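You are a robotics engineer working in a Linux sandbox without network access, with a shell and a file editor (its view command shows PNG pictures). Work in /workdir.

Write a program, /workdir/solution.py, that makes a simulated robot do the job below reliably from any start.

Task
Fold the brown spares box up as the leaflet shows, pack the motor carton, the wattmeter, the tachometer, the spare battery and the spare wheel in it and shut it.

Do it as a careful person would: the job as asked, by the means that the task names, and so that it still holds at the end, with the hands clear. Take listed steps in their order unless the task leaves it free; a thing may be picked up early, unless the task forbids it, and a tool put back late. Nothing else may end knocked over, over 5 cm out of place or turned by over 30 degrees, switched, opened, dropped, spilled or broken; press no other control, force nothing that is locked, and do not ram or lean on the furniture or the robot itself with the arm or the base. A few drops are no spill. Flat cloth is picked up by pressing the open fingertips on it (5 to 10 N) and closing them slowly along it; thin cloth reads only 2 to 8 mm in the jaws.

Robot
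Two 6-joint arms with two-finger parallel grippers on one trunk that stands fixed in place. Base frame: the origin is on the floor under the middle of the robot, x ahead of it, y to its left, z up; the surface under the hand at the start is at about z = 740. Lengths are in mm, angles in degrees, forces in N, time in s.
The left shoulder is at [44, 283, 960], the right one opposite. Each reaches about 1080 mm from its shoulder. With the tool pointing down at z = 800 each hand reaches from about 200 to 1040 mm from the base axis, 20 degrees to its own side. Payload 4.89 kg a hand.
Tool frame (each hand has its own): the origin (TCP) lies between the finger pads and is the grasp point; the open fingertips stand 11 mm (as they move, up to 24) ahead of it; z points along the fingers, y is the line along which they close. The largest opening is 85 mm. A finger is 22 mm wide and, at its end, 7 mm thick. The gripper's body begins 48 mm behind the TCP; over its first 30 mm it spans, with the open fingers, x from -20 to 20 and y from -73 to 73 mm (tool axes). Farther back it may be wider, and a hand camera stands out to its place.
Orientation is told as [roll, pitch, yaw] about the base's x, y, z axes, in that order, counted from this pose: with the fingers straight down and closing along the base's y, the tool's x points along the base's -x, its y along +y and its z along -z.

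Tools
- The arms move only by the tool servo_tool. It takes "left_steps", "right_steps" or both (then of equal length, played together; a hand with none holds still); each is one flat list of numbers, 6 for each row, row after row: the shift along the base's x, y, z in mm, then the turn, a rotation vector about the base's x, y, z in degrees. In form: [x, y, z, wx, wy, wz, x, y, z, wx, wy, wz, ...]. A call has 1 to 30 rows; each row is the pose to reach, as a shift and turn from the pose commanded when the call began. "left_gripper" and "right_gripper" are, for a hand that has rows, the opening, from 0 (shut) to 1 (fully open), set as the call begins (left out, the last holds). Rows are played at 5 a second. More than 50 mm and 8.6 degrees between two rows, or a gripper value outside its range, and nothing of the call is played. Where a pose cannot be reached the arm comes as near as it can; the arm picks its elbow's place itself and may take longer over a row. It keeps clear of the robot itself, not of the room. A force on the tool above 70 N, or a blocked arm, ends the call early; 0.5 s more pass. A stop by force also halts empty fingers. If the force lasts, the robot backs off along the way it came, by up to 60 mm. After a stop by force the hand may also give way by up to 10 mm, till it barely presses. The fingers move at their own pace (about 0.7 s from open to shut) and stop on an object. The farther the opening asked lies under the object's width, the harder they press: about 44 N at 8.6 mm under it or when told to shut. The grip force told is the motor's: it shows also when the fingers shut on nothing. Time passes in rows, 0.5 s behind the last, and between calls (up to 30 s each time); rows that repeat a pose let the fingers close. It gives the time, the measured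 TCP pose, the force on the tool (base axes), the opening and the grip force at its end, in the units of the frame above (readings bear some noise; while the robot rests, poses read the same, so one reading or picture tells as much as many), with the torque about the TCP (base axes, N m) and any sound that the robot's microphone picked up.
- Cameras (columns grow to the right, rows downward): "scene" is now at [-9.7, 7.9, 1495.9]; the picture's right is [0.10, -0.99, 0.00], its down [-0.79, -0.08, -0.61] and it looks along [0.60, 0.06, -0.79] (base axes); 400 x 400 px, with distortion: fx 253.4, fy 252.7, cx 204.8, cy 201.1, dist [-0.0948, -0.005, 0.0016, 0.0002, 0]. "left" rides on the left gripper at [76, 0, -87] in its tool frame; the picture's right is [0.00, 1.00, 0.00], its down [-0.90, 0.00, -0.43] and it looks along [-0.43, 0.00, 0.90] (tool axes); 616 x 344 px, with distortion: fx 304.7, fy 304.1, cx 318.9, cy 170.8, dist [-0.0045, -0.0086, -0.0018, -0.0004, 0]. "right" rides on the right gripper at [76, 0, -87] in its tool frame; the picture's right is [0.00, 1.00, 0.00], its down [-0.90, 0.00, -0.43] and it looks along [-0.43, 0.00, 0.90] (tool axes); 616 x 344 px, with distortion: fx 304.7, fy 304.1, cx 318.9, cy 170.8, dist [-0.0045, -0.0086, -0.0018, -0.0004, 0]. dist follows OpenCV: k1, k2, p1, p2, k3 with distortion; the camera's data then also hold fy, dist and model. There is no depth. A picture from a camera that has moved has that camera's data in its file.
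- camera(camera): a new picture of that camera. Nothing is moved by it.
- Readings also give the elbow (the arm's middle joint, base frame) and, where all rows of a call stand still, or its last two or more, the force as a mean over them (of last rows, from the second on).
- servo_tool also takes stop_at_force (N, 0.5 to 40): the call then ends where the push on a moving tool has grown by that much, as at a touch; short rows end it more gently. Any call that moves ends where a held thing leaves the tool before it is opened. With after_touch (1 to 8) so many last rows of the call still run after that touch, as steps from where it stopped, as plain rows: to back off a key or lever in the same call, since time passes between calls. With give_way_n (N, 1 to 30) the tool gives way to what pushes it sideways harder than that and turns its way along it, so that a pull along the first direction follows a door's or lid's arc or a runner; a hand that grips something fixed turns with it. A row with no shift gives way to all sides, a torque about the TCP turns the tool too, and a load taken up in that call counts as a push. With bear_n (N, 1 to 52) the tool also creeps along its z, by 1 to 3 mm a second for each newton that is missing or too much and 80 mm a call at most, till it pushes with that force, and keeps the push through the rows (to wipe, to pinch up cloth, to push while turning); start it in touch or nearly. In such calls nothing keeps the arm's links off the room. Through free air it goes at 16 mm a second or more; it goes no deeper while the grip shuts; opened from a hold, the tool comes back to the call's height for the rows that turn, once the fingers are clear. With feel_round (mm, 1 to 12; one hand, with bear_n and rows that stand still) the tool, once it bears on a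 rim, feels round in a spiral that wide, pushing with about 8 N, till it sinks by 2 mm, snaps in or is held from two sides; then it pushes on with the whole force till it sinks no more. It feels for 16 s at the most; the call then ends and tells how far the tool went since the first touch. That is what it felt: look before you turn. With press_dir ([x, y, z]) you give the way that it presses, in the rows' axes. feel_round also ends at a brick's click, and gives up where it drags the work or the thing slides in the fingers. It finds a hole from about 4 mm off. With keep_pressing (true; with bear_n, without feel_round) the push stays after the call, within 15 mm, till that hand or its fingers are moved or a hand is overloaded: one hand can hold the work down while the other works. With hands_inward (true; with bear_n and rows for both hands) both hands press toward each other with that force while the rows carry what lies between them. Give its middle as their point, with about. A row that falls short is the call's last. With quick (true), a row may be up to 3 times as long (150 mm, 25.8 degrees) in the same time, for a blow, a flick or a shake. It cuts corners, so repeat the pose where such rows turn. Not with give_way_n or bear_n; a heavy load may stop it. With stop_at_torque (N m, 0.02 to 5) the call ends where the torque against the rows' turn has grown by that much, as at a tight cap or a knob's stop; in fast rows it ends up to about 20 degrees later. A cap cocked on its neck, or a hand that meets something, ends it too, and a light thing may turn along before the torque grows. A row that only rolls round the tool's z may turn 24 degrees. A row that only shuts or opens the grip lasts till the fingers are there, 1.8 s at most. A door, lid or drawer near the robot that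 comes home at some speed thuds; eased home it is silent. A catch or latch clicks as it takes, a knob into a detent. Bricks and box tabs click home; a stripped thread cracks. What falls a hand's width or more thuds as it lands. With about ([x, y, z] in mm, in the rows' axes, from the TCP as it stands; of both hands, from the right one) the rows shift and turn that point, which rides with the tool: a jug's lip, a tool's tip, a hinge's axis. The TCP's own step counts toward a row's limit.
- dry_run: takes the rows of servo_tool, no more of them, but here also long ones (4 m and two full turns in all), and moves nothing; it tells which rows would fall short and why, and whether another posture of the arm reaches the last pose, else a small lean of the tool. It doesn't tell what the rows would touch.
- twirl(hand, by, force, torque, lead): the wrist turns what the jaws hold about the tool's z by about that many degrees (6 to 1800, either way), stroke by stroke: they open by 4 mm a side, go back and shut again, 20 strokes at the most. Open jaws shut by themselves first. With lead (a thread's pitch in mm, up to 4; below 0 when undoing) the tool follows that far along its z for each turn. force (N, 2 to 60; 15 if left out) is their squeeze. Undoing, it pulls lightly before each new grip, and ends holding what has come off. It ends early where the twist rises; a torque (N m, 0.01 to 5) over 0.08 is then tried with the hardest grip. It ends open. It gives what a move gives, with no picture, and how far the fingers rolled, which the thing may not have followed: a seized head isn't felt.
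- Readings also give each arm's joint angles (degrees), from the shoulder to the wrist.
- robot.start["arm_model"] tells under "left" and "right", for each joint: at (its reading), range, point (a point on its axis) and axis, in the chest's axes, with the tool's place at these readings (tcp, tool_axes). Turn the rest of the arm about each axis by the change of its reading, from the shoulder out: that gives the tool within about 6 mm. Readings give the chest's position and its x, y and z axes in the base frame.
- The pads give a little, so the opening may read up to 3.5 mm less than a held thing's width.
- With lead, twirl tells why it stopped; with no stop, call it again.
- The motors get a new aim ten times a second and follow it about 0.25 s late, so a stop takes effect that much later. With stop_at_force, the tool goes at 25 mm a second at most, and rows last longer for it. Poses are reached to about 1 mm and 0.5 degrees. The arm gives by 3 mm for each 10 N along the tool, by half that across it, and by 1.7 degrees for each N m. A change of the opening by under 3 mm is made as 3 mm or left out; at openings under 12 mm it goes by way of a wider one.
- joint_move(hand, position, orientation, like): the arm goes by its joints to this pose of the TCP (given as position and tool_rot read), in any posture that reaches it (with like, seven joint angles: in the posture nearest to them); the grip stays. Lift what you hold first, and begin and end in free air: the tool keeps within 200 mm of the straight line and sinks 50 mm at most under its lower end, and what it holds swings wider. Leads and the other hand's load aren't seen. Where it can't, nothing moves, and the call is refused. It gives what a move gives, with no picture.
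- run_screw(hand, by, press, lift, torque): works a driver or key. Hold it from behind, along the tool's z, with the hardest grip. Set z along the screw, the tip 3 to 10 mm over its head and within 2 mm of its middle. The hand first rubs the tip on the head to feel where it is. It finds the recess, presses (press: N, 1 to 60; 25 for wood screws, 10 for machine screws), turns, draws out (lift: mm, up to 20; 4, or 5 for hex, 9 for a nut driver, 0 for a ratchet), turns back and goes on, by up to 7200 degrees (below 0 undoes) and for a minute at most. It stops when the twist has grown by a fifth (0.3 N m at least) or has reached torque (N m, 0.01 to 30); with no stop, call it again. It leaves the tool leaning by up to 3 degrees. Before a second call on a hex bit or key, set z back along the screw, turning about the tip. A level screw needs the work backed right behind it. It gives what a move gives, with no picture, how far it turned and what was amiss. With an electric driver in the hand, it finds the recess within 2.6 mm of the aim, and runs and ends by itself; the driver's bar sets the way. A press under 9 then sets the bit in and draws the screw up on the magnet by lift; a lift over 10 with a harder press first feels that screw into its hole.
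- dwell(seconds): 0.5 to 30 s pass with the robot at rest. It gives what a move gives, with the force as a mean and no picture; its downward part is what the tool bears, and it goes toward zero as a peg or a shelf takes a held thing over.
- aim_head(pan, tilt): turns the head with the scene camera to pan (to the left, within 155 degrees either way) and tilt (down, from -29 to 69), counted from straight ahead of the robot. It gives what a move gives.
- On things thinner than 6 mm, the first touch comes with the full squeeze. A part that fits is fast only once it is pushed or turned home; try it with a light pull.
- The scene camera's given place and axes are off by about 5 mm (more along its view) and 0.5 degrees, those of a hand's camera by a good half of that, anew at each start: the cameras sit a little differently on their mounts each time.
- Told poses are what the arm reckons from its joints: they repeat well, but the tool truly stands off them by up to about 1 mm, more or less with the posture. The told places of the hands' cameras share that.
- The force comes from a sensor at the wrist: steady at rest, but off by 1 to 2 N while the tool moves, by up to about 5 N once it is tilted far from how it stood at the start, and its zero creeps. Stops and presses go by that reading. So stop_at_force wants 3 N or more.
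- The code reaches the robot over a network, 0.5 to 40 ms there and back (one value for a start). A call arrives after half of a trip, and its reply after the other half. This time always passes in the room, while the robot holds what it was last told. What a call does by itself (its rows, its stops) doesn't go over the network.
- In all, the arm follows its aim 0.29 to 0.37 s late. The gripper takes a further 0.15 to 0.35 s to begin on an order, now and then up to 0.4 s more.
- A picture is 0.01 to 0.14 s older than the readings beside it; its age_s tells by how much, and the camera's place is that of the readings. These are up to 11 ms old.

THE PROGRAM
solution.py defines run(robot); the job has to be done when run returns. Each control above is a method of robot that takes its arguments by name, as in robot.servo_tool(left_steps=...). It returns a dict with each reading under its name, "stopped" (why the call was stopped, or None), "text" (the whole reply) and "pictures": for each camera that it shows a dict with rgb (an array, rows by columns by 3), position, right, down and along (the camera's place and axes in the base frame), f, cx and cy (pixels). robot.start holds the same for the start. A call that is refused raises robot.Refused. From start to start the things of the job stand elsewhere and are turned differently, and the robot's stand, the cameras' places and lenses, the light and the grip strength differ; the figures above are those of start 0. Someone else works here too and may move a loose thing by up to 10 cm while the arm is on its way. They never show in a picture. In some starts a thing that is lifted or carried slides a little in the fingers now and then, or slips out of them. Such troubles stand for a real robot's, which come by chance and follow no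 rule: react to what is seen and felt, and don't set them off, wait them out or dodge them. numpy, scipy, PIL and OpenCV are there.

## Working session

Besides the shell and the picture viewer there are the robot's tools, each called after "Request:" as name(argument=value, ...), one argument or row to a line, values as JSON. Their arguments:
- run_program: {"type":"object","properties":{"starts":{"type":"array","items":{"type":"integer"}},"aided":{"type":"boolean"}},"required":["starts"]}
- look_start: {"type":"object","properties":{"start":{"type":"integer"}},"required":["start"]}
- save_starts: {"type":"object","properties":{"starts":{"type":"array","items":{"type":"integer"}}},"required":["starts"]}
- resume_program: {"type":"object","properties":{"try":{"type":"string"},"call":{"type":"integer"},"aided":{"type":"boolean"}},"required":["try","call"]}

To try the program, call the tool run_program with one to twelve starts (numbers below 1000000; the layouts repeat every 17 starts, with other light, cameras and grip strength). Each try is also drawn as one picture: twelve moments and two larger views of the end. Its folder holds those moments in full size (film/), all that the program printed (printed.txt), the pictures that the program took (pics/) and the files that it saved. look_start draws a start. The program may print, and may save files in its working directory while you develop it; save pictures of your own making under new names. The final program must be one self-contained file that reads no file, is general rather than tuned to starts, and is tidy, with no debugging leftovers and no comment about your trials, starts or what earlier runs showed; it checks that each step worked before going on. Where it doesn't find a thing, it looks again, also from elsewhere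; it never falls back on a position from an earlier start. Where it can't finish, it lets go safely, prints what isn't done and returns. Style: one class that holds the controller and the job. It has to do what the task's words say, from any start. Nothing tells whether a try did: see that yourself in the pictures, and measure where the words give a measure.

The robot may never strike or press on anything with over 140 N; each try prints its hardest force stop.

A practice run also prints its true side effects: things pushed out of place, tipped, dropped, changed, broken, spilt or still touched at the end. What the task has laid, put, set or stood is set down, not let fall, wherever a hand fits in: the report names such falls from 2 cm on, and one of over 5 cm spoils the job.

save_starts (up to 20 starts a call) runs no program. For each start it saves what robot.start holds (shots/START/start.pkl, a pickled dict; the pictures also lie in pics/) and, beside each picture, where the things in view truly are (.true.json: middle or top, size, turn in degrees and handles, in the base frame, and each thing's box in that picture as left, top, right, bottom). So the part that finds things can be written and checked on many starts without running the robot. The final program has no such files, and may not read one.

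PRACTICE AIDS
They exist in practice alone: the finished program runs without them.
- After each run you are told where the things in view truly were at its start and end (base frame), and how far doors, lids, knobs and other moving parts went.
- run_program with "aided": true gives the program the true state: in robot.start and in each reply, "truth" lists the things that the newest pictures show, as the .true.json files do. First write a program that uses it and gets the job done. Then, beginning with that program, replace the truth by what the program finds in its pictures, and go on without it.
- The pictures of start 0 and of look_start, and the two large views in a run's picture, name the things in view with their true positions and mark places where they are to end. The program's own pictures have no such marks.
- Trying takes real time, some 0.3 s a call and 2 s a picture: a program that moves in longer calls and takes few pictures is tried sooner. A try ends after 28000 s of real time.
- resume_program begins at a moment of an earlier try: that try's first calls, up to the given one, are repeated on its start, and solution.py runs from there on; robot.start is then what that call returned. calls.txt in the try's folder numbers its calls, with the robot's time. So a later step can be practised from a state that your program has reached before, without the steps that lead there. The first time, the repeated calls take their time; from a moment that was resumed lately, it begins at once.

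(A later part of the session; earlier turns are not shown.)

View /workdir/runs/043_start14/pics/000_scene.png

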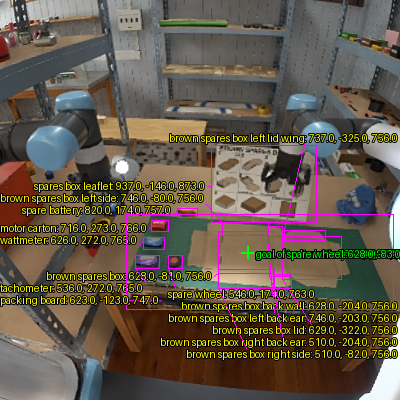

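```bash
cd /workdir && sed -n 420,860p sol/core.py
```

```text
        s = 1 + r2 * (k1 + r2 * (k2 + r2 * k3))
        return np.stack([pic["cx"] + pic["f"] * (x * s + 2 * p1 * x * y + p2 * (r2 + 2 * x * x)),
                         pic["cy"] + pic["fy"] * (y * s + 2 * p2 * x * y + p1 * (r2 + 2 * y * y))], -1)

    def onto_plane(self, pic, pixels, z):
        lens = np.array([[pic["f"], 0, pic["cx"]], [0, pic["fy"], pic["cy"]], [0, 0, 1]])
        flat = cv2.undistortPoints(pixels.reshape(-1, 1, 2).astype(float), lens, np.array(pic["dist"], float))
        eye, axes = self.camera_pose(pic)
        rays = np.c_[flat[:, 0], np.ones(len(flat))] @ axes.T
        return eye + rays * ((z - eye[2]) / np.minimum(rays[:, 2], -0.01))[:, None]

    @staticmethod
    def sample(image, pixels):
        q = np.clip(pixels, -9, 9999).astype(np.float32).reshape(-1, pixels.shape[-2], 2)
        return cv2.remap(image, q, None, cv2.INTER_LINEAR).reshape(pixels.shape[:-1])

    def top_view(self, pics, xs, ys):
        """Maps of card and of green board, seen from above; rows follow x."""
        grid = np.stack(np.meshgrid(xs, ys, [self.board_z], indexing="ij"), -1)[:, :, 0]
        pixels = [self.project(pic, grid) for pic in pics]
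        return [np.max([self.sample(pic[kind], q) for pic, q in zip(pics, pixels)], 0) for kind in ("card", "green")]

    def match_blank(self, pics):
        """The likeliest place of the flat blank anywhere before the robot, and a score up to 2."""
        cell, half = 6.0, 72
        xs, ys = np.arange(-400, 1600, cell), np.arange(-1500, 1500, cell)
        card, green = self.top_view(pics, xs, ys)
        best = -np.inf, None
        for yaw in np.arange(-80, 81, 2.5):
            shape = np.zeros((2 * half + 1,) * 2, np.float32)
            for *_, corners in PANELS.values():
                corners = np.array(corners) @ turn(Z * yaw)[:2, :2].T / cell + half
                cv2.fillPoly(shape, [np.round(corners[:, ::-1]).astype(np.int32)], 1.0)
            ring = cv2.dilate(shape, cv2.getStructuringElement(cv2.MORPH_ELLIPSE, (9, 9))) - shape
            scores = cv2.matchTemplate(card * (1 - green) - green, shape / shape.sum() - ring / ring.sum(), cv2.TM_CCORR)
            _, score, _, (j, i) = cv2.minMaxLoc(scores)
            best = max(best, (score, (xs[i + half], ys[j + half], yaw)))
        return best[0], vec(*best[1])

    def measure_board(self, pics):
        xs, ys = (np.arange(c - 700, c + 700, 2.0) for c in self.place[:2])
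        green = (self.top_view(pics, xs, ys)[1] > 0.5).astype(np.uint8)
        green = cv2.morphologyEx(green, cv2.MORPH_OPEN, np.ones((3, 3)))
        count, labels = cv2.connectedComponents(cv2.dilate(green, np.ones((15, 15))))
        i, j = np.nonzero(green & (labels == np.bincount(labels[green > 0], minlength=count).argmax()))
        middle, size, yaw = cv2.minAreaRect(np.c_[xs[i], ys[j]].astype(np.float32))
        yaw = self.place[2] + wrap(yaw + 90 * (size[0] > size[1]) - self.place[2], 180)
        self.board = vec(*middle, yaw), np.sort(size) / 2

    def cover(self, pic, place, angles):
        """The pixels that the box takes up in a picture."""
        cover = np.zeros(pic["red"].shape, np.float32)
        for name, (R, t) in self.panel_frames(angles).items():
            corners = np.array([(u, v, z) for u, v in PANELS[name][3] for z in (0, CARD)]) @ R.T + t
            pixels = np.clip(self.project(pic, self.to_world(corners, place)), -9999, 9999)
            cv2.fillConvexPoly(cover, cv2.convexHull(np.round(pixels).astype(np.int32)), 1.0)
        return cover

    def silhouette(self, pic, place, angles):
        """Points of the box's outline in a picture: their panels, places on the blank, pixels and normals."""
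        names, flat, pixels, normals = [], [], [], []
        for name, (R, t) in self.panel_frames(angles).items():
            def shown(points):
                return self.project(pic, self.to_world(points @ R.T + t, place))

            corners = np.c_[PANELS[name][3], np.zeros(len(PANELS[name][3]))]
            middle = shown(np.r_[corners, corners + CARD * Z]).mean(0)
            edges = [(a, b, int(np.linalg.norm(b - a) / 6)) for a, b in zip(corners, np.roll(corners, 1, 0))]
            points = np.concatenate([np.linspace(a, b, count + 2)[1:-1] for a, b, count in edges])
            ways = np.concatenate([np.tile(unit(b - a), (count, 1)) for a, b, count in edges])
            low, high = shown(points), shown(points + CARD * Z)
            normal = unit(shown(points + ways) - low) @ [[0, 1], [-1, 0]]
            normal *= np.sign((((low + high) / 2 - middle) * normal).sum(1, keepdims=True))
            top = ((high - low) * normal).sum(1, keepdims=True) > 0
            names += [name] * len(points)
            flat.append(points + top * CARD * Z)
            pixels.append(np.where(top, high, low))
            normals.append(normal)
        flat, pixels, normals = map(np.concatenate, (flat, pixels, normals))
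        beyond = pixels[:, None] + normals[:, None] * vec(2, 3, 4)[:, None]
        keep = ((pixels > 4).all(1) & (pixels < vec(*pic["red"].shape[::-1]) - 5).all(1)
                & (self.sample(self.cover(pic, place, angles), beyond).max(1) < 0.5))
        return np.array(names)[keep], flat[keep], pixels[keep], normals[keep]

    def folded(self, names, flat, angles):
        points = flat.copy()
        for name, (R, t) in self.panel_frames(angles).items():
            points[names == name] = flat[names == name] @ R.T + t
        return points

    def find_edges(self, pic, pixels, normals, reach):
        """Along each normal, the nearest step from card to green board, and whether there is one."""
        offsets = np.arange(-reach - 4, reach + 4.1, 0.5)
        line = pixels[:, None] + normals[:, None] * offsets[:, None]
        red, card, green = (self.sample(pic[kind], line) for kind in ("red", "card", "green"))
        drop = (red[:, 6:-10] - red[:, 10:-6]) * (card[:, 2:-14] > 0.5) * (green[:, 14:-2] > 0.5)
        best = (drop * np.exp(-(offsets[8:-8] / (1.5 * reach)) ** 2)).argmax(1)
        rows = np.arange(len(best))
        window = red[rows[:, None], best[:, None] + np.arange(3, 14)]
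        high, low = window[:, 0], window[:, -1]
        share = np.clip((window - low[:, None]) / np.maximum(high - low, 1)[:, None], 0, 1)
        offset = offsets[best + 3] + 0.5 * (share.sum(1) - 0.5)
        return pixels + normals * offset[:, None], (drop[rows, best] > 6) & (high > 1.25 * low)

    def fit_box(self, pics, doubt=6.0, cameras=(), reaches=(12, 6, 3)):
        """Fits the box's place, its loose creases and these cameras' mounts to the outline in the pictures."""
        loose = list(self.slack)

        def unpack(x):
            return (x[:3], dict(self.angles, **dict(zip(loose, x[3:]))),
                    dict(self.mount, **dict(zip(cameras, x[3 + len(loose):].reshape(-1, 6)))))

        def errors(x):
            place, angles, mounts = unpack(x)
            misses = [((self.project(pic, self.to_world(self.folded(names, flat, angles), place), mounts) - found)
                       * normals).sum(1) for pic, names, flat, found, normals in matches]
            misses = np.concatenate(misses + [np.zeros(0)]) / (reach / 4)
            return np.r_[np.sign(misses) * np.sqrt(np.log1p(misses ** 2)) / 2, (x - prior) / spread]

        x = prior = np.concatenate([self.place, [self.angles[n] for n in loose]] + [self.mount[c] for c in cameras])
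        spread = np.r_[doubt, doubt, doubt / 4, [self.slack[n] for n in loose], [2, 2, 4, 0.3, 0.3, 0.3] * len(cameras)]
        for reach in reaches:
            place, angles, self.mount = unpack(x)
            matches = []
            for pic in pics:
                names, flat, pixels, normals = self.silhouette(pic, place, angles)
                if len(names):
                    found, ok = self.find_edges(pic, pixels, normals, reach)
                    matches.append((pic, names[ok], flat[ok], found[ok], normals[ok]))
            x = least_squares(errors, x, x_scale=spread, max_nfev=8, ftol=1e-3).x
        self.place, self.angles, self.mount = unpack(x)

    def agreement(self, pic):
        """How many outline points the picture bears out, and at how many it shows bare board."""
        _, _, pixels, normals = self.silhouette(pic, self.place, self.angles)
        if not len(pixels):
            return 0, 0
        found, ok = self.find_edges(pic, pixels, normals, 3)
        bare = self.sample(pic["green"], pixels[:, None] - normals[:, None] * vec(3, 5)[:, None]).min(1) > 0.5
        return (ok & (np.linalg.norm(found - pixels, axis=1) < 1.8)).sum(), bare.sum()

    def borne_out(self, pic, least=30):
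        seen, bare = self.agreement(pic)
        return seen >= least and bare <= 0.2 * seen

    def search_box(self, pic):
        """Tries all places round the last known one, for a box that has been moved."""
        names, flat, _, normals = self.silhouette(pic, self.place, self.angles)
        if not len(names):
            return
        points, normals = self.folded(names, flat, self.angles)[::2], normals[::2]
        shifts = np.array(list(itertools.product(range(-120, 121, 6), range(-120, 121, 6), [0])))
        best = -1, None
        for yaw in np.arange(-30, 31, 2.0):
            pixels = self.project(pic, self.to_world(points, self.place + Z * yaw) + shifts[:, None])
            scores = (self.sample(pic["card"], pixels - 6 * normals) * self.sample(pic["green"], pixels + 6 * normals)).sum(1)
            best = max(best, (scores.max(), tuple(self.place + shifts[scores.argmax()] + Z * yaw)))
        self.place = vec(*best[1])

    def survey(self, hand, views=None):
        """Finds the box anew from above."""
        views = views or [(vec(-60, -55 + 35 * SIDE_OF[hand], 220), 0), (vec(0, 60, 220), -90), (vec(-30, -120, 300), 0)]
        place, angles = self.place, self.angles
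        for view in views:
            pic = self.picture_from(hand, *view)
            for wide in (False, True):
                if wide:
                    self.search_box(pic)
                self.fit_box([pic], 10)
                if self.borne_out(pic):
                    return pic
                self.place, self.angles = place, angles
        raise RuntimeError("the box is not to be seen as it should be")

    def confirm(self, hand):
        """A last close look before a touch: takes up a small creep and tells a larger move."""
        pic = self.picture(hand)
        self.fit_box([pic], 0.7, reaches=(5, 3))
        seen, bare = self.agreement(pic)
        if bare > 8 + 0.5 * seen:
            raise RuntimeError("the box has moved")

    def check_folded(self, hand, rests, v):
        """Looks, from over this v, whether the board shows where these panels lay before they were folded."""
        self.angles.update(rests)
        self.slack.update(dict.fromkeys(rests, 4))
        pic = self.survey(hand, [((0, v, 220), -90 if v > 0 else 90), ((-30, v, 260), 0)])
        taken = cv2.dilate(self.cover(pic, self.place, self.angles), np.ones((9, 9)))
        for name in rests:
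            rows, columns = np.nonzero(self.cover(pic, self.place, {**self.angles, name: 0}) > taken)
            if len(rows):
                on_board = self.board_margin(self.onto_plane(pic, np.c_[columns, rows], self.board_z)) > 8
                card, green = (pic[kind][rows, columns][on_board].sum() for kind in ("card", "green"))
                if card > green / 2 + 40:
                    raise RuntimeError(f"the {name} does not stand")

    def find_spare(self, pic, name, floor=None):
        """Where a spare lies (x, y, yaw), from the patch of its colour that has its size; None if not seen."""
        (low, high), least, (length, width, height), *_ = SPARES[name]
        hue, saturation, value = cv2.split(pic["hsv"])
        in_hue = (hue - low) % 360 < high - low
        mask = (in_hue & (saturation > least) & (value > 0.12)).astype(np.uint8)
        nearby = cv2.dilate(value * mask, np.ones((7, 7)))
        mask |= (nearby > 0) & (value > np.maximum(1.05 * nearby, 0.65)) & (in_hue | (saturation < 0.12))    # washed out by glare
        mask = cv2.morphologyEx(cv2.morphologyEx(mask, cv2.MORPH_OPEN, np.ones((3, 3))), cv2.MORPH_CLOSE, np.ones((7, 7)))
        is_wheel = length == width
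        corners = np.array(list(itertools.product((-length / 2, length / 2), (-width / 2, width / 2), (0, -height))))
        corners[:, 2] *= not is_wheel
        best, least_misfit = None, 14
        for contour in cv2.findContours(mask, cv2.RETR_EXTERNAL, cv2.CHAIN_APPROX_SIMPLE)[0]:
            hull = cv2.convexHull(contour)[:, 0]
            if cv2.contourArea(hull) < 120 or hull.min() < 1 or (hull > vec(*mask.shape[::-1]) - 2).any():
                continue
            middle = self.onto_plane(pic, hull, self.board_z + height).mean(0)
            if self.board_margin(middle) < -140 or self.to_box(middle, self.board[0])[0] < -self.board[1][0] - 30:
                continue
            top = (floor or self.floor_under(middle)) + height
            seen = self.onto_plane(pic, hull, top)
            (x, y), size, yaw = cv2.minAreaRect(seen[:, :2].astype(np.float32))
            yaw += 90 * (size[0] < size[1])
            axes, middle = turn(Z * yaw), vec(x, y, top)
            for _ in range(3):
                model = self.onto_plane(pic, self.project(pic, corners @ axes.T + middle), top) @ axes
                misses = np.array([(seen @ axes).min(0) - model.min(0), (seen @ axes).max(0) - model.max(0)])
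                middle = middle + axes @ misses.mean(0)
            misfit = np.abs(misses[1] - misses[0]).max()
            if is_wheel:
                tyre = middle + 19 * np.array([[cos(a), sin(a), 0] for a in range(0, 360, 30)])
                misfit += 30 * (np.median(self.sample(saturation * value, self.project(pic, tyre))) > 0.1)
            if misfit < least_misfit:
                best, least_misfit = vec(*middle[:2], yaw), misfit
        return best

    def floor_under(self, point):
        """The height of what a spare rests on there: the box's base, the board or the table."""
        if (np.abs(self.to_box(point)[:2]) < 95).all():
            return self.board_z + CARD
        return self.board_z - BOARD * (self.board_margin(point) < -12)

    def note_spares(self, pic):
        found = {name: self.find_spare(pic, name) for name in SPARES}
        found = {name: place for name, place in found.items() if place is not None}
        self.spares.update(found)
        return found

    # ------------------------------------------------------------------ getting to know the bench

    def find_blank(self):
        pics = [self.picture(camera, self.robot.start) for camera in self.robot.start["pictures"]]
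        score, self.place = self.match_blank(pics)
        pan, tilt = self.state["head pan, tilt"]
        for swing in (0, 35, -35):
            if score > 1.0:
                return
            for hand in HANDS:
                aside = self.to_box(self.shoulder[hand] + vec(380, 0, 120)), self.pose_of(*self.home[hand])[1]
                self.move(hand, [aside], step=45, hold=1)
            self.state = self.robot.aim_head(pan=pan + swing, tilt=tilt)
            pics += [self.picture("scene")]
            score, self.place = self.match_blank(pics[3:])
        if score <= 1.0:
            raise RuntimeError("the blank is not to be seen")

    def study_bench(self):
        """Finds the blank, the board and the spares, and learns how the hands' cameras sit."""
        self.mount = {camera: np.zeros(6) for camera in self.mount}
        self.find_blank()
        first = self.picture_from("right", vec(-60, -90, 220))
        self.search_box(first)
        self.fit_box([first], 10)
        pics = [first] + [self.picture_from("right", tip, twist) for tip, twist in (
            (vec(0, -250, 190), 90), (vec(-60, -330, 150), 0), (vec(-60, 60, 110), 0), (vec(0, 20, 190), -90))]
        self.travel("right", (vec(0, 0, CARD + 25), DOWN), 0)
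        if not self.move("right", [(vec(0, 0, -12), DOWN)], step=3, stop_at_force=4):
            raise RuntimeError("the blank was not felt")
        felt = self.tip("right")[2] - CARD
        self.board_z += felt if abs(felt) > 3 else 0
        self.shift("right", 90 * Z)
        views = [(vec(-40, 60, 190), 0), (vec(0, 60, 190), -90), (vec(30, 290, 190), -90), (vec(20, 290, 200), 0)]
        if self.strain("left", [(tip, tool(twist)) for tip, twist in views]) > 10:
            self.front_hand, views = "right", views[2:]
        pics += [self.picture_from(self.front_hand, tip, twist) for tip, twist in views]
        self.fit_box(pics, 20, cameras=HANDS)
        if not all(self.borne_out(pic) for pic in pics[:2] + pics[4:5]):
            raise RuntimeError("the pictures do not agree on the blank's place")
        self.measure_board(pics)
        for pic in pics[-2:]:
            self.note_spares(pic)

    # ------------------------------------------------------------------ folding

    @staticmethod
    def crease(name):
        _, point, out, _ = PANELS[name]
        return vec(*point, 0), vec(*out, 0)

    @staticmethod
    def edge_tool(out, camera):
        """A tool whose fingers stand side by side along an edge; camera is +1 for outward, -1 for inward."""
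        return np.column_stack([camera * out, np.cross(-Z, camera * out), -Z])

    def over_edge(self, crease, out, length, camera, opening=60, gap=7):
        R = turn(Z * 4) @ turn(-1.5 * out) @ self.edge_tool(out, camera)
        return holding(crease + out * (length + gap) + 10 * Z, R, vec(-camera * PAD, 0, finger_end(opening)))

    def lift_edge(self, hand, crease, out, length, camera, top, push, opening=60, gap=7):
        """Raises a flat panel: one finger presses on its edge and lifts it by friction, the other goes under."""
        R0 = self.edge_tool(out, camera)
        span = opening + 7
        first, second = (vec(-camera * PAD, -camera * s * span / 2, finger_end(opening)) for s in (1, -1))

        def axes(yaw, roll):
            return turn(Z * yaw) @ turn(out * roll) @ R0

        tip, R = self.over_edge(crease, out, length, camera, opening, gap)
        self.move(hand, [(tip, R)])
        edge = self.to_world(crease + out * length + np.cross(Z, out) * span / 2)
        if self.move(hand, [(tip - 2 * out - 16 * Z, R)], step=2, stop_at_force=3):
            if (self.aim(hand)[0] + R @ first)[2] > 2.2:
                raise RuntimeError("the finger came down on something")
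        elif self.board_margin(edge) > -8:
            self.move(hand, [(tip - 2 * out - 9.2 * Z, R)], hold=1)
        if gap > 7:
            self.move(hand, [(self.aim(hand)[0] - (gap - 7) * out, R)], step=6, hold=1)
        self.stay(hand, hold=10, bear_n=push, press_dir=(turn(Z * self.place[2]) @ -out).tolist())
        start = self.aim(hand)[0] + R @ first
        if (start - crease) @ out > length + 5:
            raise RuntimeError("the finger met something short of the edge")
        if (start - crease) @ out < length - 9:
            return      # the panel stood ajar, so the finger is behind it already

        def arc(a):
            return start + length * (out * (cos(a) - 1) + Z * sin(a))

        rise = 8.5
        over, roll = np.degrees(np.arcsin(rise / length)), np.degrees(rise / span) - 1.5
        path = [holding(arc(over * k) - 0.7 * k * out, axes(4, (roll + 1.5) * k - 1.5), first)
                for k in np.linspace(0, 1, 7)[1:]]
        path += [holding(arc(over) - 0.7 * out, axes(yaw, roll), first) for yaw in (3, 2, 1, 0, -0.5)]
        under = path[-1][0] + path[-1][1] @ second
        path += [holding(under, axes(yaw, roll), second) for yaw in (-2, -4, -6)]

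        def carry(a0, a1):
            return [holding(under + arc(a) - arc(over), axes(-6, roll), second) for a in np.linspace(a0, a1, 7)[1:]]

        self.move(hand, path + carry(over, min(22, top)), hold=1)
        if self.force(hand) @ out < 2.5:
            raise RuntimeError("the edge slipped off the finger")
        if top > 22:
            self.move(hand, carry(22, top))

    def overfold_poses(self, crease, out, length, camera, angles):
        """The fingers' flanks push the panel's outer face to these angles."""
        R, flank, r = self.edge_tool(out, camera), vec(-camera * PAD, 0, finger_end(60)), 0.72 * length
        points = [out * (length * cos(a) + 1.5) + Z * min(length * sin(a) - 8, r) if a <= 90 else
                  out * (r * cos(a) + 1.5 * sin(a)) + Z * (r * sin(a) + 1.5 - 1.5 * cos(a)) for a in angles]
        return [holding(crease + p, R, flank) for p in points]

    def hold_for(self, worker, work, opening, spot, region, force, sweep=(), lean=20):
        """Brings the worker to the first of its poses and the other hand down on the card."""
        box = np.concatenate([self.box_balls()] + [self.box_balls(**state) for state in sweep])
        pose = self.plan_pin(OTHER[worker], spot, region, self.hand_balls(worker, work, opening), box, lean)
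        self.travel(worker, work[0], opening)
        self.pin(OTHER[worker], pose, force)
        self.confirm(worker)

    def fold_panel(self, name, along, length, camera, most, rest, spot, region, force, tries):
        """Stands up a side, a wing or the flap. It is folded too far and held, as it springs back."""
        crease, out = self.crease(name)
        crease = crease + along * V
        self.survey("right")
        arc = self.overfold_poses(crease, out, length, camera, np.linspace(55, most, 12))
        work = [self.over_edge(crease, out, length, camera)] + arc[::2] + arc[-1:]
        sweep = [{name: a} for a in (45, 90, 125, most)]
        self.hold_for("right", work, 60, spot, region, force, sweep, lean=25 if "side" in name else 20)
        self.lift_edge("right", crease, out, length, camera, 45, 11 + 1.5 * tries)
        self.move("right", arc, hold=25)
        self.move("right", self.overfold_poses(crease, out, length, camera, np.linspace(most, 50, 6)[1:]))
        self.angles[name] = rest
        self.shift("right", 8 * out)
        self.unpin()
        for ear in PANELS:
            if PANELS[ear][0] == name:
                self.angles[ear], self.slack[ear] = -10, 5
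        self.check_folded("right", {name: rest}, -60 if "side" in name else -290)

    def fold_side(self, name, tries):
        near = name == "near side"
        spot = vec(35 if near else -30, 65, CARD)
        region = ((0, 70) if near else (-70, 0), (20, 85))
        self.fold_panel(name, -25, 54, 1 if near else -1, 152, 85, spot, region, 28, tries)

    @staticmethod
    def ear_poses(su, sv, angles):
        poses = []
        for a in angles:
            along, behind = sv * V * cos(a) - su * U * sin(a), su * U * cos(a) + sv * V * sin(a)
            standoff = PAD * abs(behind[0]) + 9 * abs(behind[1]) + 1.5
            poses.append((vec(su * 96, sv * 94.5, 22) + 41 * along + standoff * behind, DOWN))
        return poses

    def fold_ears(self, end, tries):
        sv = 1 if end == "front" else -1
        hand = self.front_hand if end == "front" else "right"
        self.survey(hand)
        arcs = {su: self.ear_poses(su, sv, np.linspace(0, 150, 14)) for su in (-1, 1)}
        starts = {su: (arc[0][0] + su * 24 * U, DOWN) for su, arc in arcs.items()}
        work = [starts[-1], starts[1]] + arcs[-1][::3] + arcs[1][::3]
        work += [(tip + 65 * Z, R) for tip, R in work]
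        spot = vec(0, -65 if hand == "left" else 30 * -sv, CARD)
        self.hold_for(hand, work, 0, spot, ((-50, 60), (-70, 70)), 20)
        for su, name in ((-1, f"near {end} ear"), (1, f"far {end} ear")):
            if su > 0:
                self.travel(hand, starts[su])
            self.move(hand, arcs[su], step=12, hold=15)
            self.move(hand, self.ear_poses(su, sv, np.linspace(150, 50, 6)[1:]), step=20)
            self.angles[name] = 83
        self.shift(hand, 75 * Z)
        self.unpin()
        self.check_folded(hand, {f"near {end} ear": 83, f"far {end} ear": 83}, 90 * sv)

    @staticmethod
    def roll_poses(way):
        """Pushing the front wall up, kinking its top inward, and turning about the finger that stays on it."""
        R = tool(-90)
        up = [holding(vec(0, v, z), R, vec(-PAD, 0, finger_end(44)))
              for v, z in ((175, 72), (150, 88), (125, 96), (98, 98), (85, 96))]
        kink = [holding(vec(0, v, z), R, vec(-PAD, 0, finger_end(54)))
                for v, z in ((85, 96), (72, 90), (60, 80), (53, 70), (49, 62))]
        inner = vec(0, -27 * way, finger_end(54))
        a, b = kink[-1][0] + R @ inner, vec(-33 * way, 49, 62)
        swing = [holding(a + (b - a) * k, tool(90 * k * way - 90), inner) for k in np.linspace(0, 1, 13)[1:]]
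        return up, kink, swing

    @staticmethod
    def astride(way, inner, outer, z):
        """The pose and opening that put the fingers' inner faces at these v, inside and outside the front wall."""
        opening = outer - inner
        return holding(vec(-33 * way, (inner + outer) / 2, z), tool(90 * way - 90), Z * finger_end(opening)), opening

    @staticmethod
```

```bash
cd /workdir && sed -n 860,1300p sol/core.py
```

```text
    @staticmethod
    def press_pose(way, pitch, z, u=-30):
        """The fingers astride the double wall, pitched along it so that the palm bears on its top."""
        return holding(vec(u * way, 92.3, z), tool(90 * way - 90, 0, pitch * way), vec(-PAD, 0, 0))

    def easier_way(self):
        """+1 if the hand had better turn its camera to the near side for the front wall, -1 for the far side."""
        return min((1, -1), key=lambda way: max(self.strain(
            self.front_hand, [self.press_pose(way, 0, 10), self.press_pose(way, PITCH, 30)]), -25))

    def fold_front_wall(self, tries):
        hand = self.front_hand
        crease, out = self.crease("front wall")
        self.survey(hand)
        way = self.easier_way()
        up, kink, swing = self.roll_poses(way)
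        gather = [holding(vec(-33 * way, v, z), tool(90 * way - 90, -lean), vec(0, way * 37.5, finger_end(75)))
                  for v, z, lean in ((185, 38, 35), (101, 38, 35), (110, 42, 25), (122, 60, 0))]
        creased = self.angles["front wall"] > 25
        work = gather if creased else [self.over_edge(crease, out, 112.5, 1, 44)] + up[::2] + kink[::2] + swing[::3]
        pressing = [self.astride(way, 55, 100, 35)[0], self.press_pose(way, 23, 16), self.press_pose(way, PITCH, 10)]
        self.hold_for(hand, work + pressing, 54, vec(0, -50, CARD), ((-40, 70), (-80, -20)), 25)
        if creased:
            self.stay(hand, 75)
            self.move(hand, gather, step=8)
        else:
            self.stay(hand, 44)
            self.lift_edge(hand, crease, out, 112.5, 1, 45, 8 + 1.5 * tries, opening=44)
            self.move(hand, up, step=12)
            self.move(hand, kink, 54, step=6, hold=1)
            if self.force(hand)[2] < 2.5:
                raise RuntimeError("the front wall did not come up")
            self.angles.update({"front wall": 89.5, "wall top": 85, "inner wall": 95})
            self.move(hand, swing)
        self.roll_in(hand, way)
        self.lock_tabs(hand, way)
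        for name, angle in (("near side", 89), ("far side", 89), ("near front ear", 90), ("far front ear", 90)):
            self.angles[name] = angle
            self.slack.pop(name, None)
        self.move(hand, [self.press_pose(way, 20, 65), self.press_pose(way, 0, 85)])
        self.shift(hand, 10 * Z)
        self.unpin()

    def roll_in(self, hand, way, radius=38):
        """The inner finger follows the inner wall down its arc. The ears hold it up for a while, then give way."""
        for slope in range(0, 81, 8):
            reached = np.degrees(np.arcsin(np.clip((57 - self.tip(hand)[2]) / radius, -1, 1)))
            ahead = min(slope, reached + 22)
            z = max(57 - radius * sin(slope) + 1.5 * cos(slope), self.tip(hand)[2] - 22)
            outer = np.interp(slope, (8, 30), (108, 99.5))
            pose, opening = self.astride(way, 90.5 - radius * cos(ahead) - 1.5 * sin(ahead), outer, z)
            self.move(hand, [pose], opening, step=4, hold=1)
        if self.opening(hand) > 45:
            self.stay(hand, 75)
            raise RuntimeError("the inner wall did not roll in")

    def lock_tabs(self, hand, way):
        """A light pinch brings the tabs over their slots; the palm then presses them home."""
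        self.clicks = 0
        self.move(hand, [self.press_pose(way, 0, 12), self.press_pose(way, 0, 16)], 11, hold=1)
        for u, pinch in ((-30, 4), (-50, 2), (-10, 6), (-30, 0)):
            self.move(hand, [self.press_pose(way, PITCH, 18, u)], hold=1)
            self.stay(hand, pinch, hold=4)
            for z in (8, 0, -6, -10, -14, -18):
                self.move(hand, [self.press_pose(way, PITCH, z, u)], step=4, hold=1)
                if self.clicks >= 2 or self.force(hand)[2] > 46:
                    break
            self.stay(hand, 14)
            self.move(hand, [self.press_pose(way, PITCH, 28, u)], hold=1)
            if self.clicks >= 2:
                self.move(hand, [self.press_pose(way, PITCH, 30, u)], 40, hold=3)
                return
        raise RuntimeError("the tabs did not click home")

    def under_lid(self, angle, lean, overlap, length):
        """The fingers' flanks under the lid's far edge, with the lid and the back wall at this angle."""
        edge = self.crease("back wall")[0] + length * (Z * sin(angle) - V * cos(angle))
        return holding(edge, tool(-90, lean), vec(PAD, 0, finger_end(60) - overlap))

    def raise_lid(self, length, most, seconds, gap, spot, region, tries):
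        """Lifts the lid by its far edge, carries it up with the back wall, and lets it sink back gently."""
        crease, out = self.crease("back wall")
        self.survey("right")
        start = np.degrees(29 / length)
        under = [self.under_lid(start + a, lean, overlap, length - 1.5)
                 for a, lean, overlap in ((1, 15, 11), (2, 30, 12), (3, 50, 13), (5, 50, 22))]
        arc = [self.under_lid(a, lean, 28, length - 1.5) for a, lean in (
            (20, 50), (30, 50), (40, 50), (50, 45), (60, 38), (70, 30), (80, 25), (90, 20), (most, 18))]
        work = [self.over_edge(crease, out, length, -1, gap=gap)] + arc[::2]
        self.hold_for("right", work, 60, spot, region, 25, [{"back_wall": a} for a in (60, 80, most + 3)])
        self.lift_edge("right", crease, out, length, -1, start, 8.5 + 1.5 * tries, gap=gap)
        self.move("right", under, step=10)
        self.move("right", arc, step=25, hold=int(5 * seconds))
        pic = self.picture("right")
        ground = self.project(pic, self.to_world(np.array(list(itertools.product(
            range(-70, 71, 10), range(-320, -189, 10), [0])), float)))
        raised = self.sample(pic["green"], ground).sum() > self.sample(pic["card"], ground).sum()
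        self.move("right", arc[-2::-1], step=25)
        self.move("right", [(vec(0, -length - 150, 70), arc[0][1])], step=25)
        if not raised:
            raise RuntimeError("the lid did not come up")
        self.unpin()

    def fold_back_wall(self, tries):
        self.raise_lid(281.5, 100, 1, 7, vec(0, -25, CARD), ((-30, 60), (-40, 30)), tries)
        self.angles.update({"back wall": 30, "lid": 4})
        self.slack.update({"back wall": 10, "lid": 5})

    def lay_lid_back(self, tries):
        """The wings and the flap can only be creased against the board."""
        crease = self.crease("back wall")[0]
        arc = [(crease + vec(0, 10 * sin(a) - 205 * cos(a), 205 * sin(a) + CARD), tool(0, 20 * (1 - a / 70)))
               for a in range(70, -1, -10)]
        work = self.hand_balls("right", arc, 0)
        pose = self.plan_pin("left", vec(0, -25, CARD), ((-30, 60), (-40, 30)), work, self.box_balls())
        self.travel("right", arc[0], 0)
        self.pin("left", pose, 20)
        self.move("right", arc, step=25, hold=15)
        self.angles.update({"back wall": 1, "lid": 1.5})
        self.slack.update({"back wall": 1, "lid": 1.5})
        self.shift("right", vec(0, -15, 110))
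        self.unpin()

    def fold_wing(self, name, tries):
        near = name == "near wing"
        spot = vec(10 if near else -10, -195, CARD)
        region = ((-15, 45) if near else (-55, 15), (-215, -180))
        self.fold_panel(name, -268, 45, 1 if near else -1, 163, 94, spot, region, 33, tries)

    def fold_flap(self, tries):
        """The flap is left short of square, so that it bears on the front wall and keeps the lid shut."""
        self.fold_panel("flap", 0, 45, 1, 117, 68, vec(0, -235, CARD), ((-45, 45), (-245, -205)), 33, tries)

    def stand_lid_up(self, tries):
        self.raise_lid(237, 96, 4, 28, vec(0, -25, CARD), ((-30, 60), (-40, 30)), tries)
        self.angles.update({"back wall": 35, "lid": 7})
        self.slack.update({"back wall": 10, "lid": 5})
        self.survey(self.front_hand, TRAY_VIEWS)

    # ------------------------------------------------------------------ moving the box on the board

    def best_place(self, needs, room):
        """The place on the board from which these poses are in easy reach, with these zones free of spares."""
        middle, half = self.board
        spares = [vec(x, y, self.board_z) + turn(Z * yaw) @ (vec(a, b, 0) * SPARES[name][3] / 2)
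                  for name, (x, y, yaw) in self.spares.items() if not self.is_inside(name)
                  for a in (-1, -0.5, 0, 0.5, 1) for b in (-1, 0, 1)]
        spares = np.array(spares + [vec(9999, 0, 0)])

        def crowding(place, zones):
            u, v, _ = self.to_box(spares, place).T
            return sum(((np.abs(u) < width) & (v > back) & (v < front)).sum() for width, back, front in zones)

        def cost(place):
            strain = sum(max(self.strain(hand, [pose], place) + 25, 0) ** 2 for hand, pose in needs)
            on_the_way = sum(crowding(self.place + (place - self.place) * k, room[:2]) for k in (0.33, 0.66))
            return strain + 1e4 * (crowding(place, room) + on_the_way) + np.sum((place - self.place)[:2] ** 2) / 50

        places = [vec(*self.to_world(vec(a, b, 0), middle)[:2], middle[2])
                  for a in np.arange(102 - half[0], 31, 12) for b in np.arange(390 - half[1], half[1] - 110, 15)]
        best = min(places, key=cost)
        return best if cost(best) + 300 < cost(self.place) else self.place

    def slide_box(self, place):
        """Takes the box by its near side and slides it over the board."""
        if place is self.place:
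            return
        self.survey("right")
        R = tool(90)
        self.travel("right", (vec(-93, -25, 80), R), 50)
        self.confirm("right")
        if self.move("right", [(vec(-93, -25, 24), R)], step=8, stop_at_force=8):
            raise RuntimeError("the fingers did not get astride the side")
        self.move("right", [(vec(-91.5, -25, 24), R)], 0, hold=4)
        if not 1 < self.opening("right") < 9:
            self.stay("right", 40)
            raise RuntimeError("the side was not gripped")
        self.place = place
        self.make_room("right", [(vec(-91.5, -25, z), R) for z in (24, 100)], 40)
        self.move("right", [(vec(-91.5, -25, 24), R)], step=15, spin=2, hold=1)
        self.stay("right", 40)
        self.shift("right", 70 * Z)

    def lean_to_shoulder(self, hand, point, lean):
        way = unit((self.to_box(self.shoulder[hand]) - point) * vec(1, 1, 0))
        return hand, (point, tool(0, -way[1] * lean, way[0] * lean))

    def make_room_for_walls(self, tries):
        front = self.front_hand
        needs = [("right", (vec(165, -25, 5), DOWN)), ("right", (vec(133, -135, 22), DOWN)),
                 ("right", (vec(-133, -135, 22), DOWN)), ("right", (vec(0, -397, 5), tool(-90))),
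                 (front, (vec(133, 135, 22), DOWN)), (front, (vec(0, 230, 5), tool(-90))),
                 (front, self.press_pose(self.easier_way(), PITCH, 30)), self.lean_to_shoulder("left", vec(0, -25, 5), 20)]
        self.slide_box(self.best_place(needs, [(150, -380, 160), (96, 0, 216), (45, 0, 250), (165, 0, 160)]))

    def make_room_for_lid(self, tries):
        needs = [("right", (vec(152, -268, 5), DOWN)), ("right", (vec(-152, -268, 5), DOWN)),
                 ("right", (vec(0, -397, 5), tool(90))), ("right", (vec(0, -397, 5), tool(-90))),
                 self.lean_to_shoulder("left", vec(0, -235, 5), 15), ("left", (vec(35, -49, 5), tool(-90)))]
        self.slide_box(self.best_place(needs, [(100, -380, 106), (140, -330, -150), (170, -420, -150)]))

    # ------------------------------------------------------------------ packing

    def spare_in_box(self, name):
        x, y, yaw = self.spares[name]
        return self.to_box(vec(x, y, self.board_z)), yaw - self.place[2]

    def is_inside(self, name):
        return name in self.spares and (np.abs(self.spare_in_box(name)[0][:2]) < 90).all()

    def seek_spare(self, name):
        hand = self.front_hand
        for tip in (vec(0, 260, 220), vec(0, 80, 220), vec(110, 260, 220), vec(-90, 330, 220), vec(30, 420, 220)):
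            if self.strain(hand, [(tip, tool(-90))]) < 10 and name in self.note_spares(self.picture_from(hand, tip, -90)):
                return
        raise RuntimeError(f"the {name} is not to be seen")

    def grasp_pose(self, name, z):
        """The hand and its pose over a spare: the fingers close across it, clear of its neighbours."""
        middle, yaw = self.spare_in_box(name)
        length, width, _ = SPARES[name][3]
        others = [self.box_balls()]
        for other in self.spares.keys() - {name}:
            centre, way = self.spare_in_box(other)
            a, b, _ = SPARES[other][3]
            others.append([np.r_[centre + turn(Z * way) @ U * k * (a - b) / 2 + 10 * Z, b / 2] for k in (-1, 0, 1)])
        others = np.concatenate(others)
        twists = np.arange(-90, 91, 15) if length == width else wrap(yaw, 180) + vec(-180, 0, 180)

        def cost(choice):
            hand, twist = choice
            pose = middle + 4 * Z, tool(twist)
            clear = self.gap(self.hand_balls(hand, [pose], width + 14), others)
            return (10 * max(self.strain(hand, [pose]), 0) + 20 * max(4 - clear, 0) + 100 * (hand != self.front_hand)
                    + abs(twist + 45) / 10 + 5 * max(abs(twist) - 120, 0))

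        hand, twist = min(itertools.product(HANDS, twists), key=cost)
        return hand, (middle + z * Z, tool(twist))

    def hover_over(self, name):
        """Brings a hand over the spare and looks again, till two looks agree."""
        if name not in self.spares:
            self.seek_spare(name)
        for _ in range(4):
            hand, over = self.grasp_pose(name, 85)
            self.travel(hand, over, FULL)
            last = self.spares.pop(name)
            if name not in self.note_spares(self.picture(hand)):
                self.seek_spare(name)
            if np.linalg.norm((self.spares[name] - last)[:2]) < 20:
                return
        raise RuntimeError(f"the {name} does not keep its place")

    def pick_spare(self, name):
        """Returns the hand that holds the spare and how high its tip is over the spare's underside."""
        _, width, height = SPARES[name][3]
        self.hover_over(name)
        floor = self.floor_under(vec(*self.spares[name][:2], 0)) - self.board_z
        hand, (tip, R) = self.grasp_pose(name, floor + 4)
        self.travel(hand, (vec(*tip[:2], 80), R), width + (10 if self.is_inside(name) else 20), height=80)
        self.move(hand, [(tip + Z * (height + 6), R)], step=15)
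        if self.move(hand, [(tip, R)], step=5, stop_at_force=7):
            if self.tip(hand)[2] > max(floor, 0) + 9:
                raise RuntimeError(f"a finger came down on the {name}")
            self.shift(hand, 3 * Z)
        self.stay(hand, 0, hold=5)
        if min(abs(self.opening(hand) - side + 1) for side in (width, height)) > 4.5:
            self.stay(hand, max(width, self.opening(hand)) + 10)
            raise RuntimeError(f"the {name} was not gripped squarely")
        self.carrying = hand, self.aim(hand)
        del self.spares[name]
        return hand, self.tip(hand)[2] - floor

    def lower(self, hand, tip, R):
        """Lowers what the hand holds to this pose or till it rests. Tells how far above the pose that is."""
        self.move(hand, [(tip + 14 * Z, R)], step=12, stop_at_force=10)
        for _ in range(2):
            if not self.move(hand, [(tip - 5 * Z, R)], step=3, stop_at_force=6) or self.tip(hand)[2] < tip[2] + 3:
                break
        return self.tip(hand)[2] - tip[2]

    def let_go(self, hand):
        self.carrying = None
        self.stay(hand, self.opening(hand) + 7)
        self.shift(hand, (85 - self.tip(hand)[2]) * Z)

    def pack_spare(self, name, tries):
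        *_, berth, way = SPARES[name]
        hand, grip_height = self.pick_spare(name)
        held = self.opening(hand)
        tip, R = vec(*berth, 80), tool(-way)
        if self.travel(hand, (tip, R), height=80) or self.opening(hand) < held - 14:
            self.carrying = None
            raise RuntimeError(f"the {name} slipped from the fingers")
        seen = self.find_spare(self.picture(hand), name, self.board_z + tip[2] - grip_height)
        off_centre = 0 if seen is None else (self.to_box(vec(*seen[:2], 0)) - tip) @ R[:, 0]
        for share in (1, 0.8, 0.5):
            tip = vec(*berth, 0) * share - R[:, 0] * off_centre * (abs(off_centre) > 4)
            self.move(hand, [(tip + 80 * Z, R)])
            if self.lower(hand, tip + Z * (CARD + grip_height), R) < 27:
                break
            self.shift(hand, (80 - self.tip(hand)[2]) * Z)
        else:
            raise RuntimeError(f"the {name} found no room")
        self.let_go(hand)
        self.check_packed([name])

    def check_packed(self, names):
        """Looks whether these spares lie in the box, clear of where the wings and the flap go down."""
        for name in names:
            self.spares.pop(name, None)
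        for view in TRAY_VIEWS:
            self.note_spares(self.survey(self.front_hand, [view] + TRAY_VIEWS))
            if all(name in self.spares for name in names):
                break
        for name in names:
            if not self.is_inside(name):
                raise RuntimeError(f"the {name} is not in the box")
            middle, yaw = self.spare_in_box(name)
            length, width, _ = SPARES[name][3]
            reach = np.abs(turn(Z * yaw)) @ vec(length, width, 0) / 2 if length > width else width / 2
            if max((abs(middle) + reach)[0], (middle + reach)[1]) > 86:
                raise RuntimeError(f"the {name} lies too near a wall")

    def spread_meters(self, tries):
        """Pushes the two meters to the sides, which opens a berth between them."""
        hand, R = self.front_hand, tool(-90)
        self.travel(hand, (vec(0, -49, 34), R), 0)
        if self.move(hand, [(vec(0, -49, 9), R)], step=5, stop_at_force=7):
            raise RuntimeError("the fingers did not get between the meters")
        self.move(hand, [(vec(u, -49, 9), R) for u in (-26, 26, 0)], step=8)
        self.shift(hand, 70 * Z)

    def check_all_packed(self, tries):
        for name in SPARES if tries else ():
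            if not self.is_inside(name):
                self.pack_spare(name, tries)
        self.check_packed(SPARES)

    # ------------------------------------------------------------------ shutting

    @staticmethod
    def on_lid(angle):
        """The leaning fingers on the lid's outer face, with the lid this far from shut."""
        point = vec(0, -96.5, RIM) + V * (150 * cos(angle) - 1.5 * sin(angle)) + Z * (150 * sin(angle) + 1.5 * cos(angle))
        return holding(point, tool(-90, 45), vec(PAD if angle > 45 else -PAD, 0, 0))

    def shut_lid(self, tries):
        """The right hand brings the lid over; the left stops the box from sliding and tucks the flap in."""
        if not tries:
            self.survey(self.front_hand, TRAY_VIEWS)

        def front(v, z, lean):
            return holding(vec(0, v, z), tool(-90, -lean), vec(-PAD, 0, 0))

        arc = [self.under_lid(a, lean, 25, 237) for a, lean in (
            (12, 50), (20, 50), (35, 50), (50, 50), (60, 48), (70, 45), (80, 45), (90, 45), (100, 45))]
        self.travel("left", front(100, 18, 32), 0)
        self.travel("right", (vec(0, -390, 12), arc[0][1]), 0)
        self.move("right", [(vec(0, -320, 12), arc[0][1])], step=15)
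        self.move("right", arc, step=25)
        self.move("right", [self.on_lid(a) for a in (70, 60, 50, 40, 30, 20)], step=12, hold=2)
        self.move("left", [front(120, 60, 20), front(115, 59, 8), front(84, 59, 8)], step=8, hold=2)
        self.move("right", [self.on_lid(a) for a in (15, 12, 9)], step=4, hold=1)
        self.move("left", [front(125, 62, 20)], step=15)
        self.move("right", [self.on_lid(a) for a in (4, 0, -1.5)], step=3, hold=25)
        self.shift("right", 60 * Z)
        self.angles.update({"back wall": 88, "lid": 92, "flap": 86, "near back ear": 90, "far back ear": 90})
        self.slack = {"back wall": 2, "lid": 5}
        self.survey("right", [(vec(0, 10, 140), 90), (vec(-60, 0, 200), 0)])
        if self.angles["back wall"] + self.angles["lid"] < 176:
            raise RuntimeError("the lid has not stayed shut")

    # ------------------------------------------------------------------ the job

    def withdraw(self):
        """Puts back what is still held and takes both hands up and off the work."""
        for hand in sorted(HANDS, key=lambda h: h == self.pinning):
            self.take_stock(hand)
            if self.tip(hand)[2] < 100:
                self.shift(hand, (110 - self.tip(hand)[2]) * Z)
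        self.pinning = None
        if self.carrying:
            hand, (tip, R) = self.carrying
            self.travel(hand, (tip + 70 * Z, R))
            self.lower(hand, tip, R)
            self.let_go(hand)

    def attempt(self, what, step, *args):
        for tries in range(3):
            try:
                return step(*args, tries)
            except (RuntimeError, self.robot.Refused) as trouble:
                print(f"Trying to {what}: {trouble}.")
                self.withdraw()
        raise RuntimeError(f"could not {what}")

    def steps(self):
        return [
            ("find the blank", lambda tries: self.study_bench()),
            ("fold the near side", self.fold_side, "near side"),
            ("make room for the walls", self.make_room_for_walls),
            ("fold the far side", self.fold_side, "far side"),
            ("fold the front ears", self.fold_ears, "front"),
            ("fold the back ears", self.fold_ears, "back"),
            ("fold and lock the front wall", self.fold_front_wall),
            ("make room for the lid", self.make_room_for_lid),
            ("fold the back wall", self.fold_back_wall),
            ("lay the lid back", self.lay_lid_back),
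            ("fold the near wing", self.fold_wing, "near wing"),
            ("fold the far wing", self.fold_wing, "far wing"),
            ("fold the flap", self.fold_flap),
            ("stand the lid up", self.stand_lid_up),
            ("pack the motor carton", self.pack_spare, "motor carton"),
            ("pack the wattmeter", self.pack_spare, "wattmeter"),
            ("pack the tachometer", self.pack_spare, "tachometer"),
            ("spread the meters", self.spread_meters),
            ("pack the spare battery", self.pack_spare, "spare battery"),
            ("pack the spare wheel", self.pack_spare, "spare wheel"),
            ("check the packing", self.check_all_packed),
            ("shut the lid", self.shut_lid),
        ]

    def run(self):
        steps = self.steps()
        try:
            while steps:
                self.attempt(*steps[0])
                steps.pop(0)
            print("The box is folded, packed and shut.")
        except (RuntimeError, self.robot.Refused) as trouble:
            print(f"Stopped: {trouble}. Not done: {', '.join(step[0] for step in steps)}.")
        self.withdraw()


def run(robot):
    BoxPacker(robot).run()
```

```bash
cd /workdir; ls runs | tail -20; cat dev/lg.sh; cat dev/mk.py
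```

```text
037_start1
038_start0
038_start13
038_start14
038_start16
038_start4
038_start7
039_start0
039_start1
039_start13
039_start4
040_start4
041_start4
042_start13
042_start14
042_start2
042_start3
042_start5
042_start7
043_start14
#!/bin/bash
# lg.sh run step [from] [to] [drop-regex]
f=$(ls -d /workdir/runs/$1*/ | head -1)log.txt
awk -v a="==== $2 " 'index($0,"====")==1{p=(index($0,a)==1)} p' $f | sed -E "s/stopped in row[^|]*left the tool[^|]*/LEFT /; s/stopped in row[^|]*/STOP /; s/tilt0 //; s/(${5:-ZZZ})=[-0-9]* ?//g" | cut -c1-210 | sed -n "${3:-1},${4:-200}p"
"""mk.py [last=N] [from=rundir:index] [final] -> solution.py"""
import sys,pickle,base64,glob
a=dict(x.split('=') if '=' in x else (x,1) for x in sys.argv[1:])
src=open('/workdir/sol/core.py').read()
if 'final' not in a:
    res=''
    if 'from' in a:
        d,i=a['from'].split(':'); d=glob.glob(f'/workdir/runs/{d}*')[0]
        n,st=pickle.load(open(glob.glob(f'{d}/**/state{int(i):02d}.pkl',recursive=True)[0],'rb'))
        res=base64.b64encode(pickle.dumps(st)).decode(); print('resume',d.split('/')[-1],'call',n)
    src+=f'\n\nRESUME = {res!r}\nLAST = {a.get("last")}\n'+open('/workdir/dev/wrap.py').read()
    if 'extra' in a: src+=open(a['extra']).read()
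open('/workdir/solution.py','w').write(src)
```

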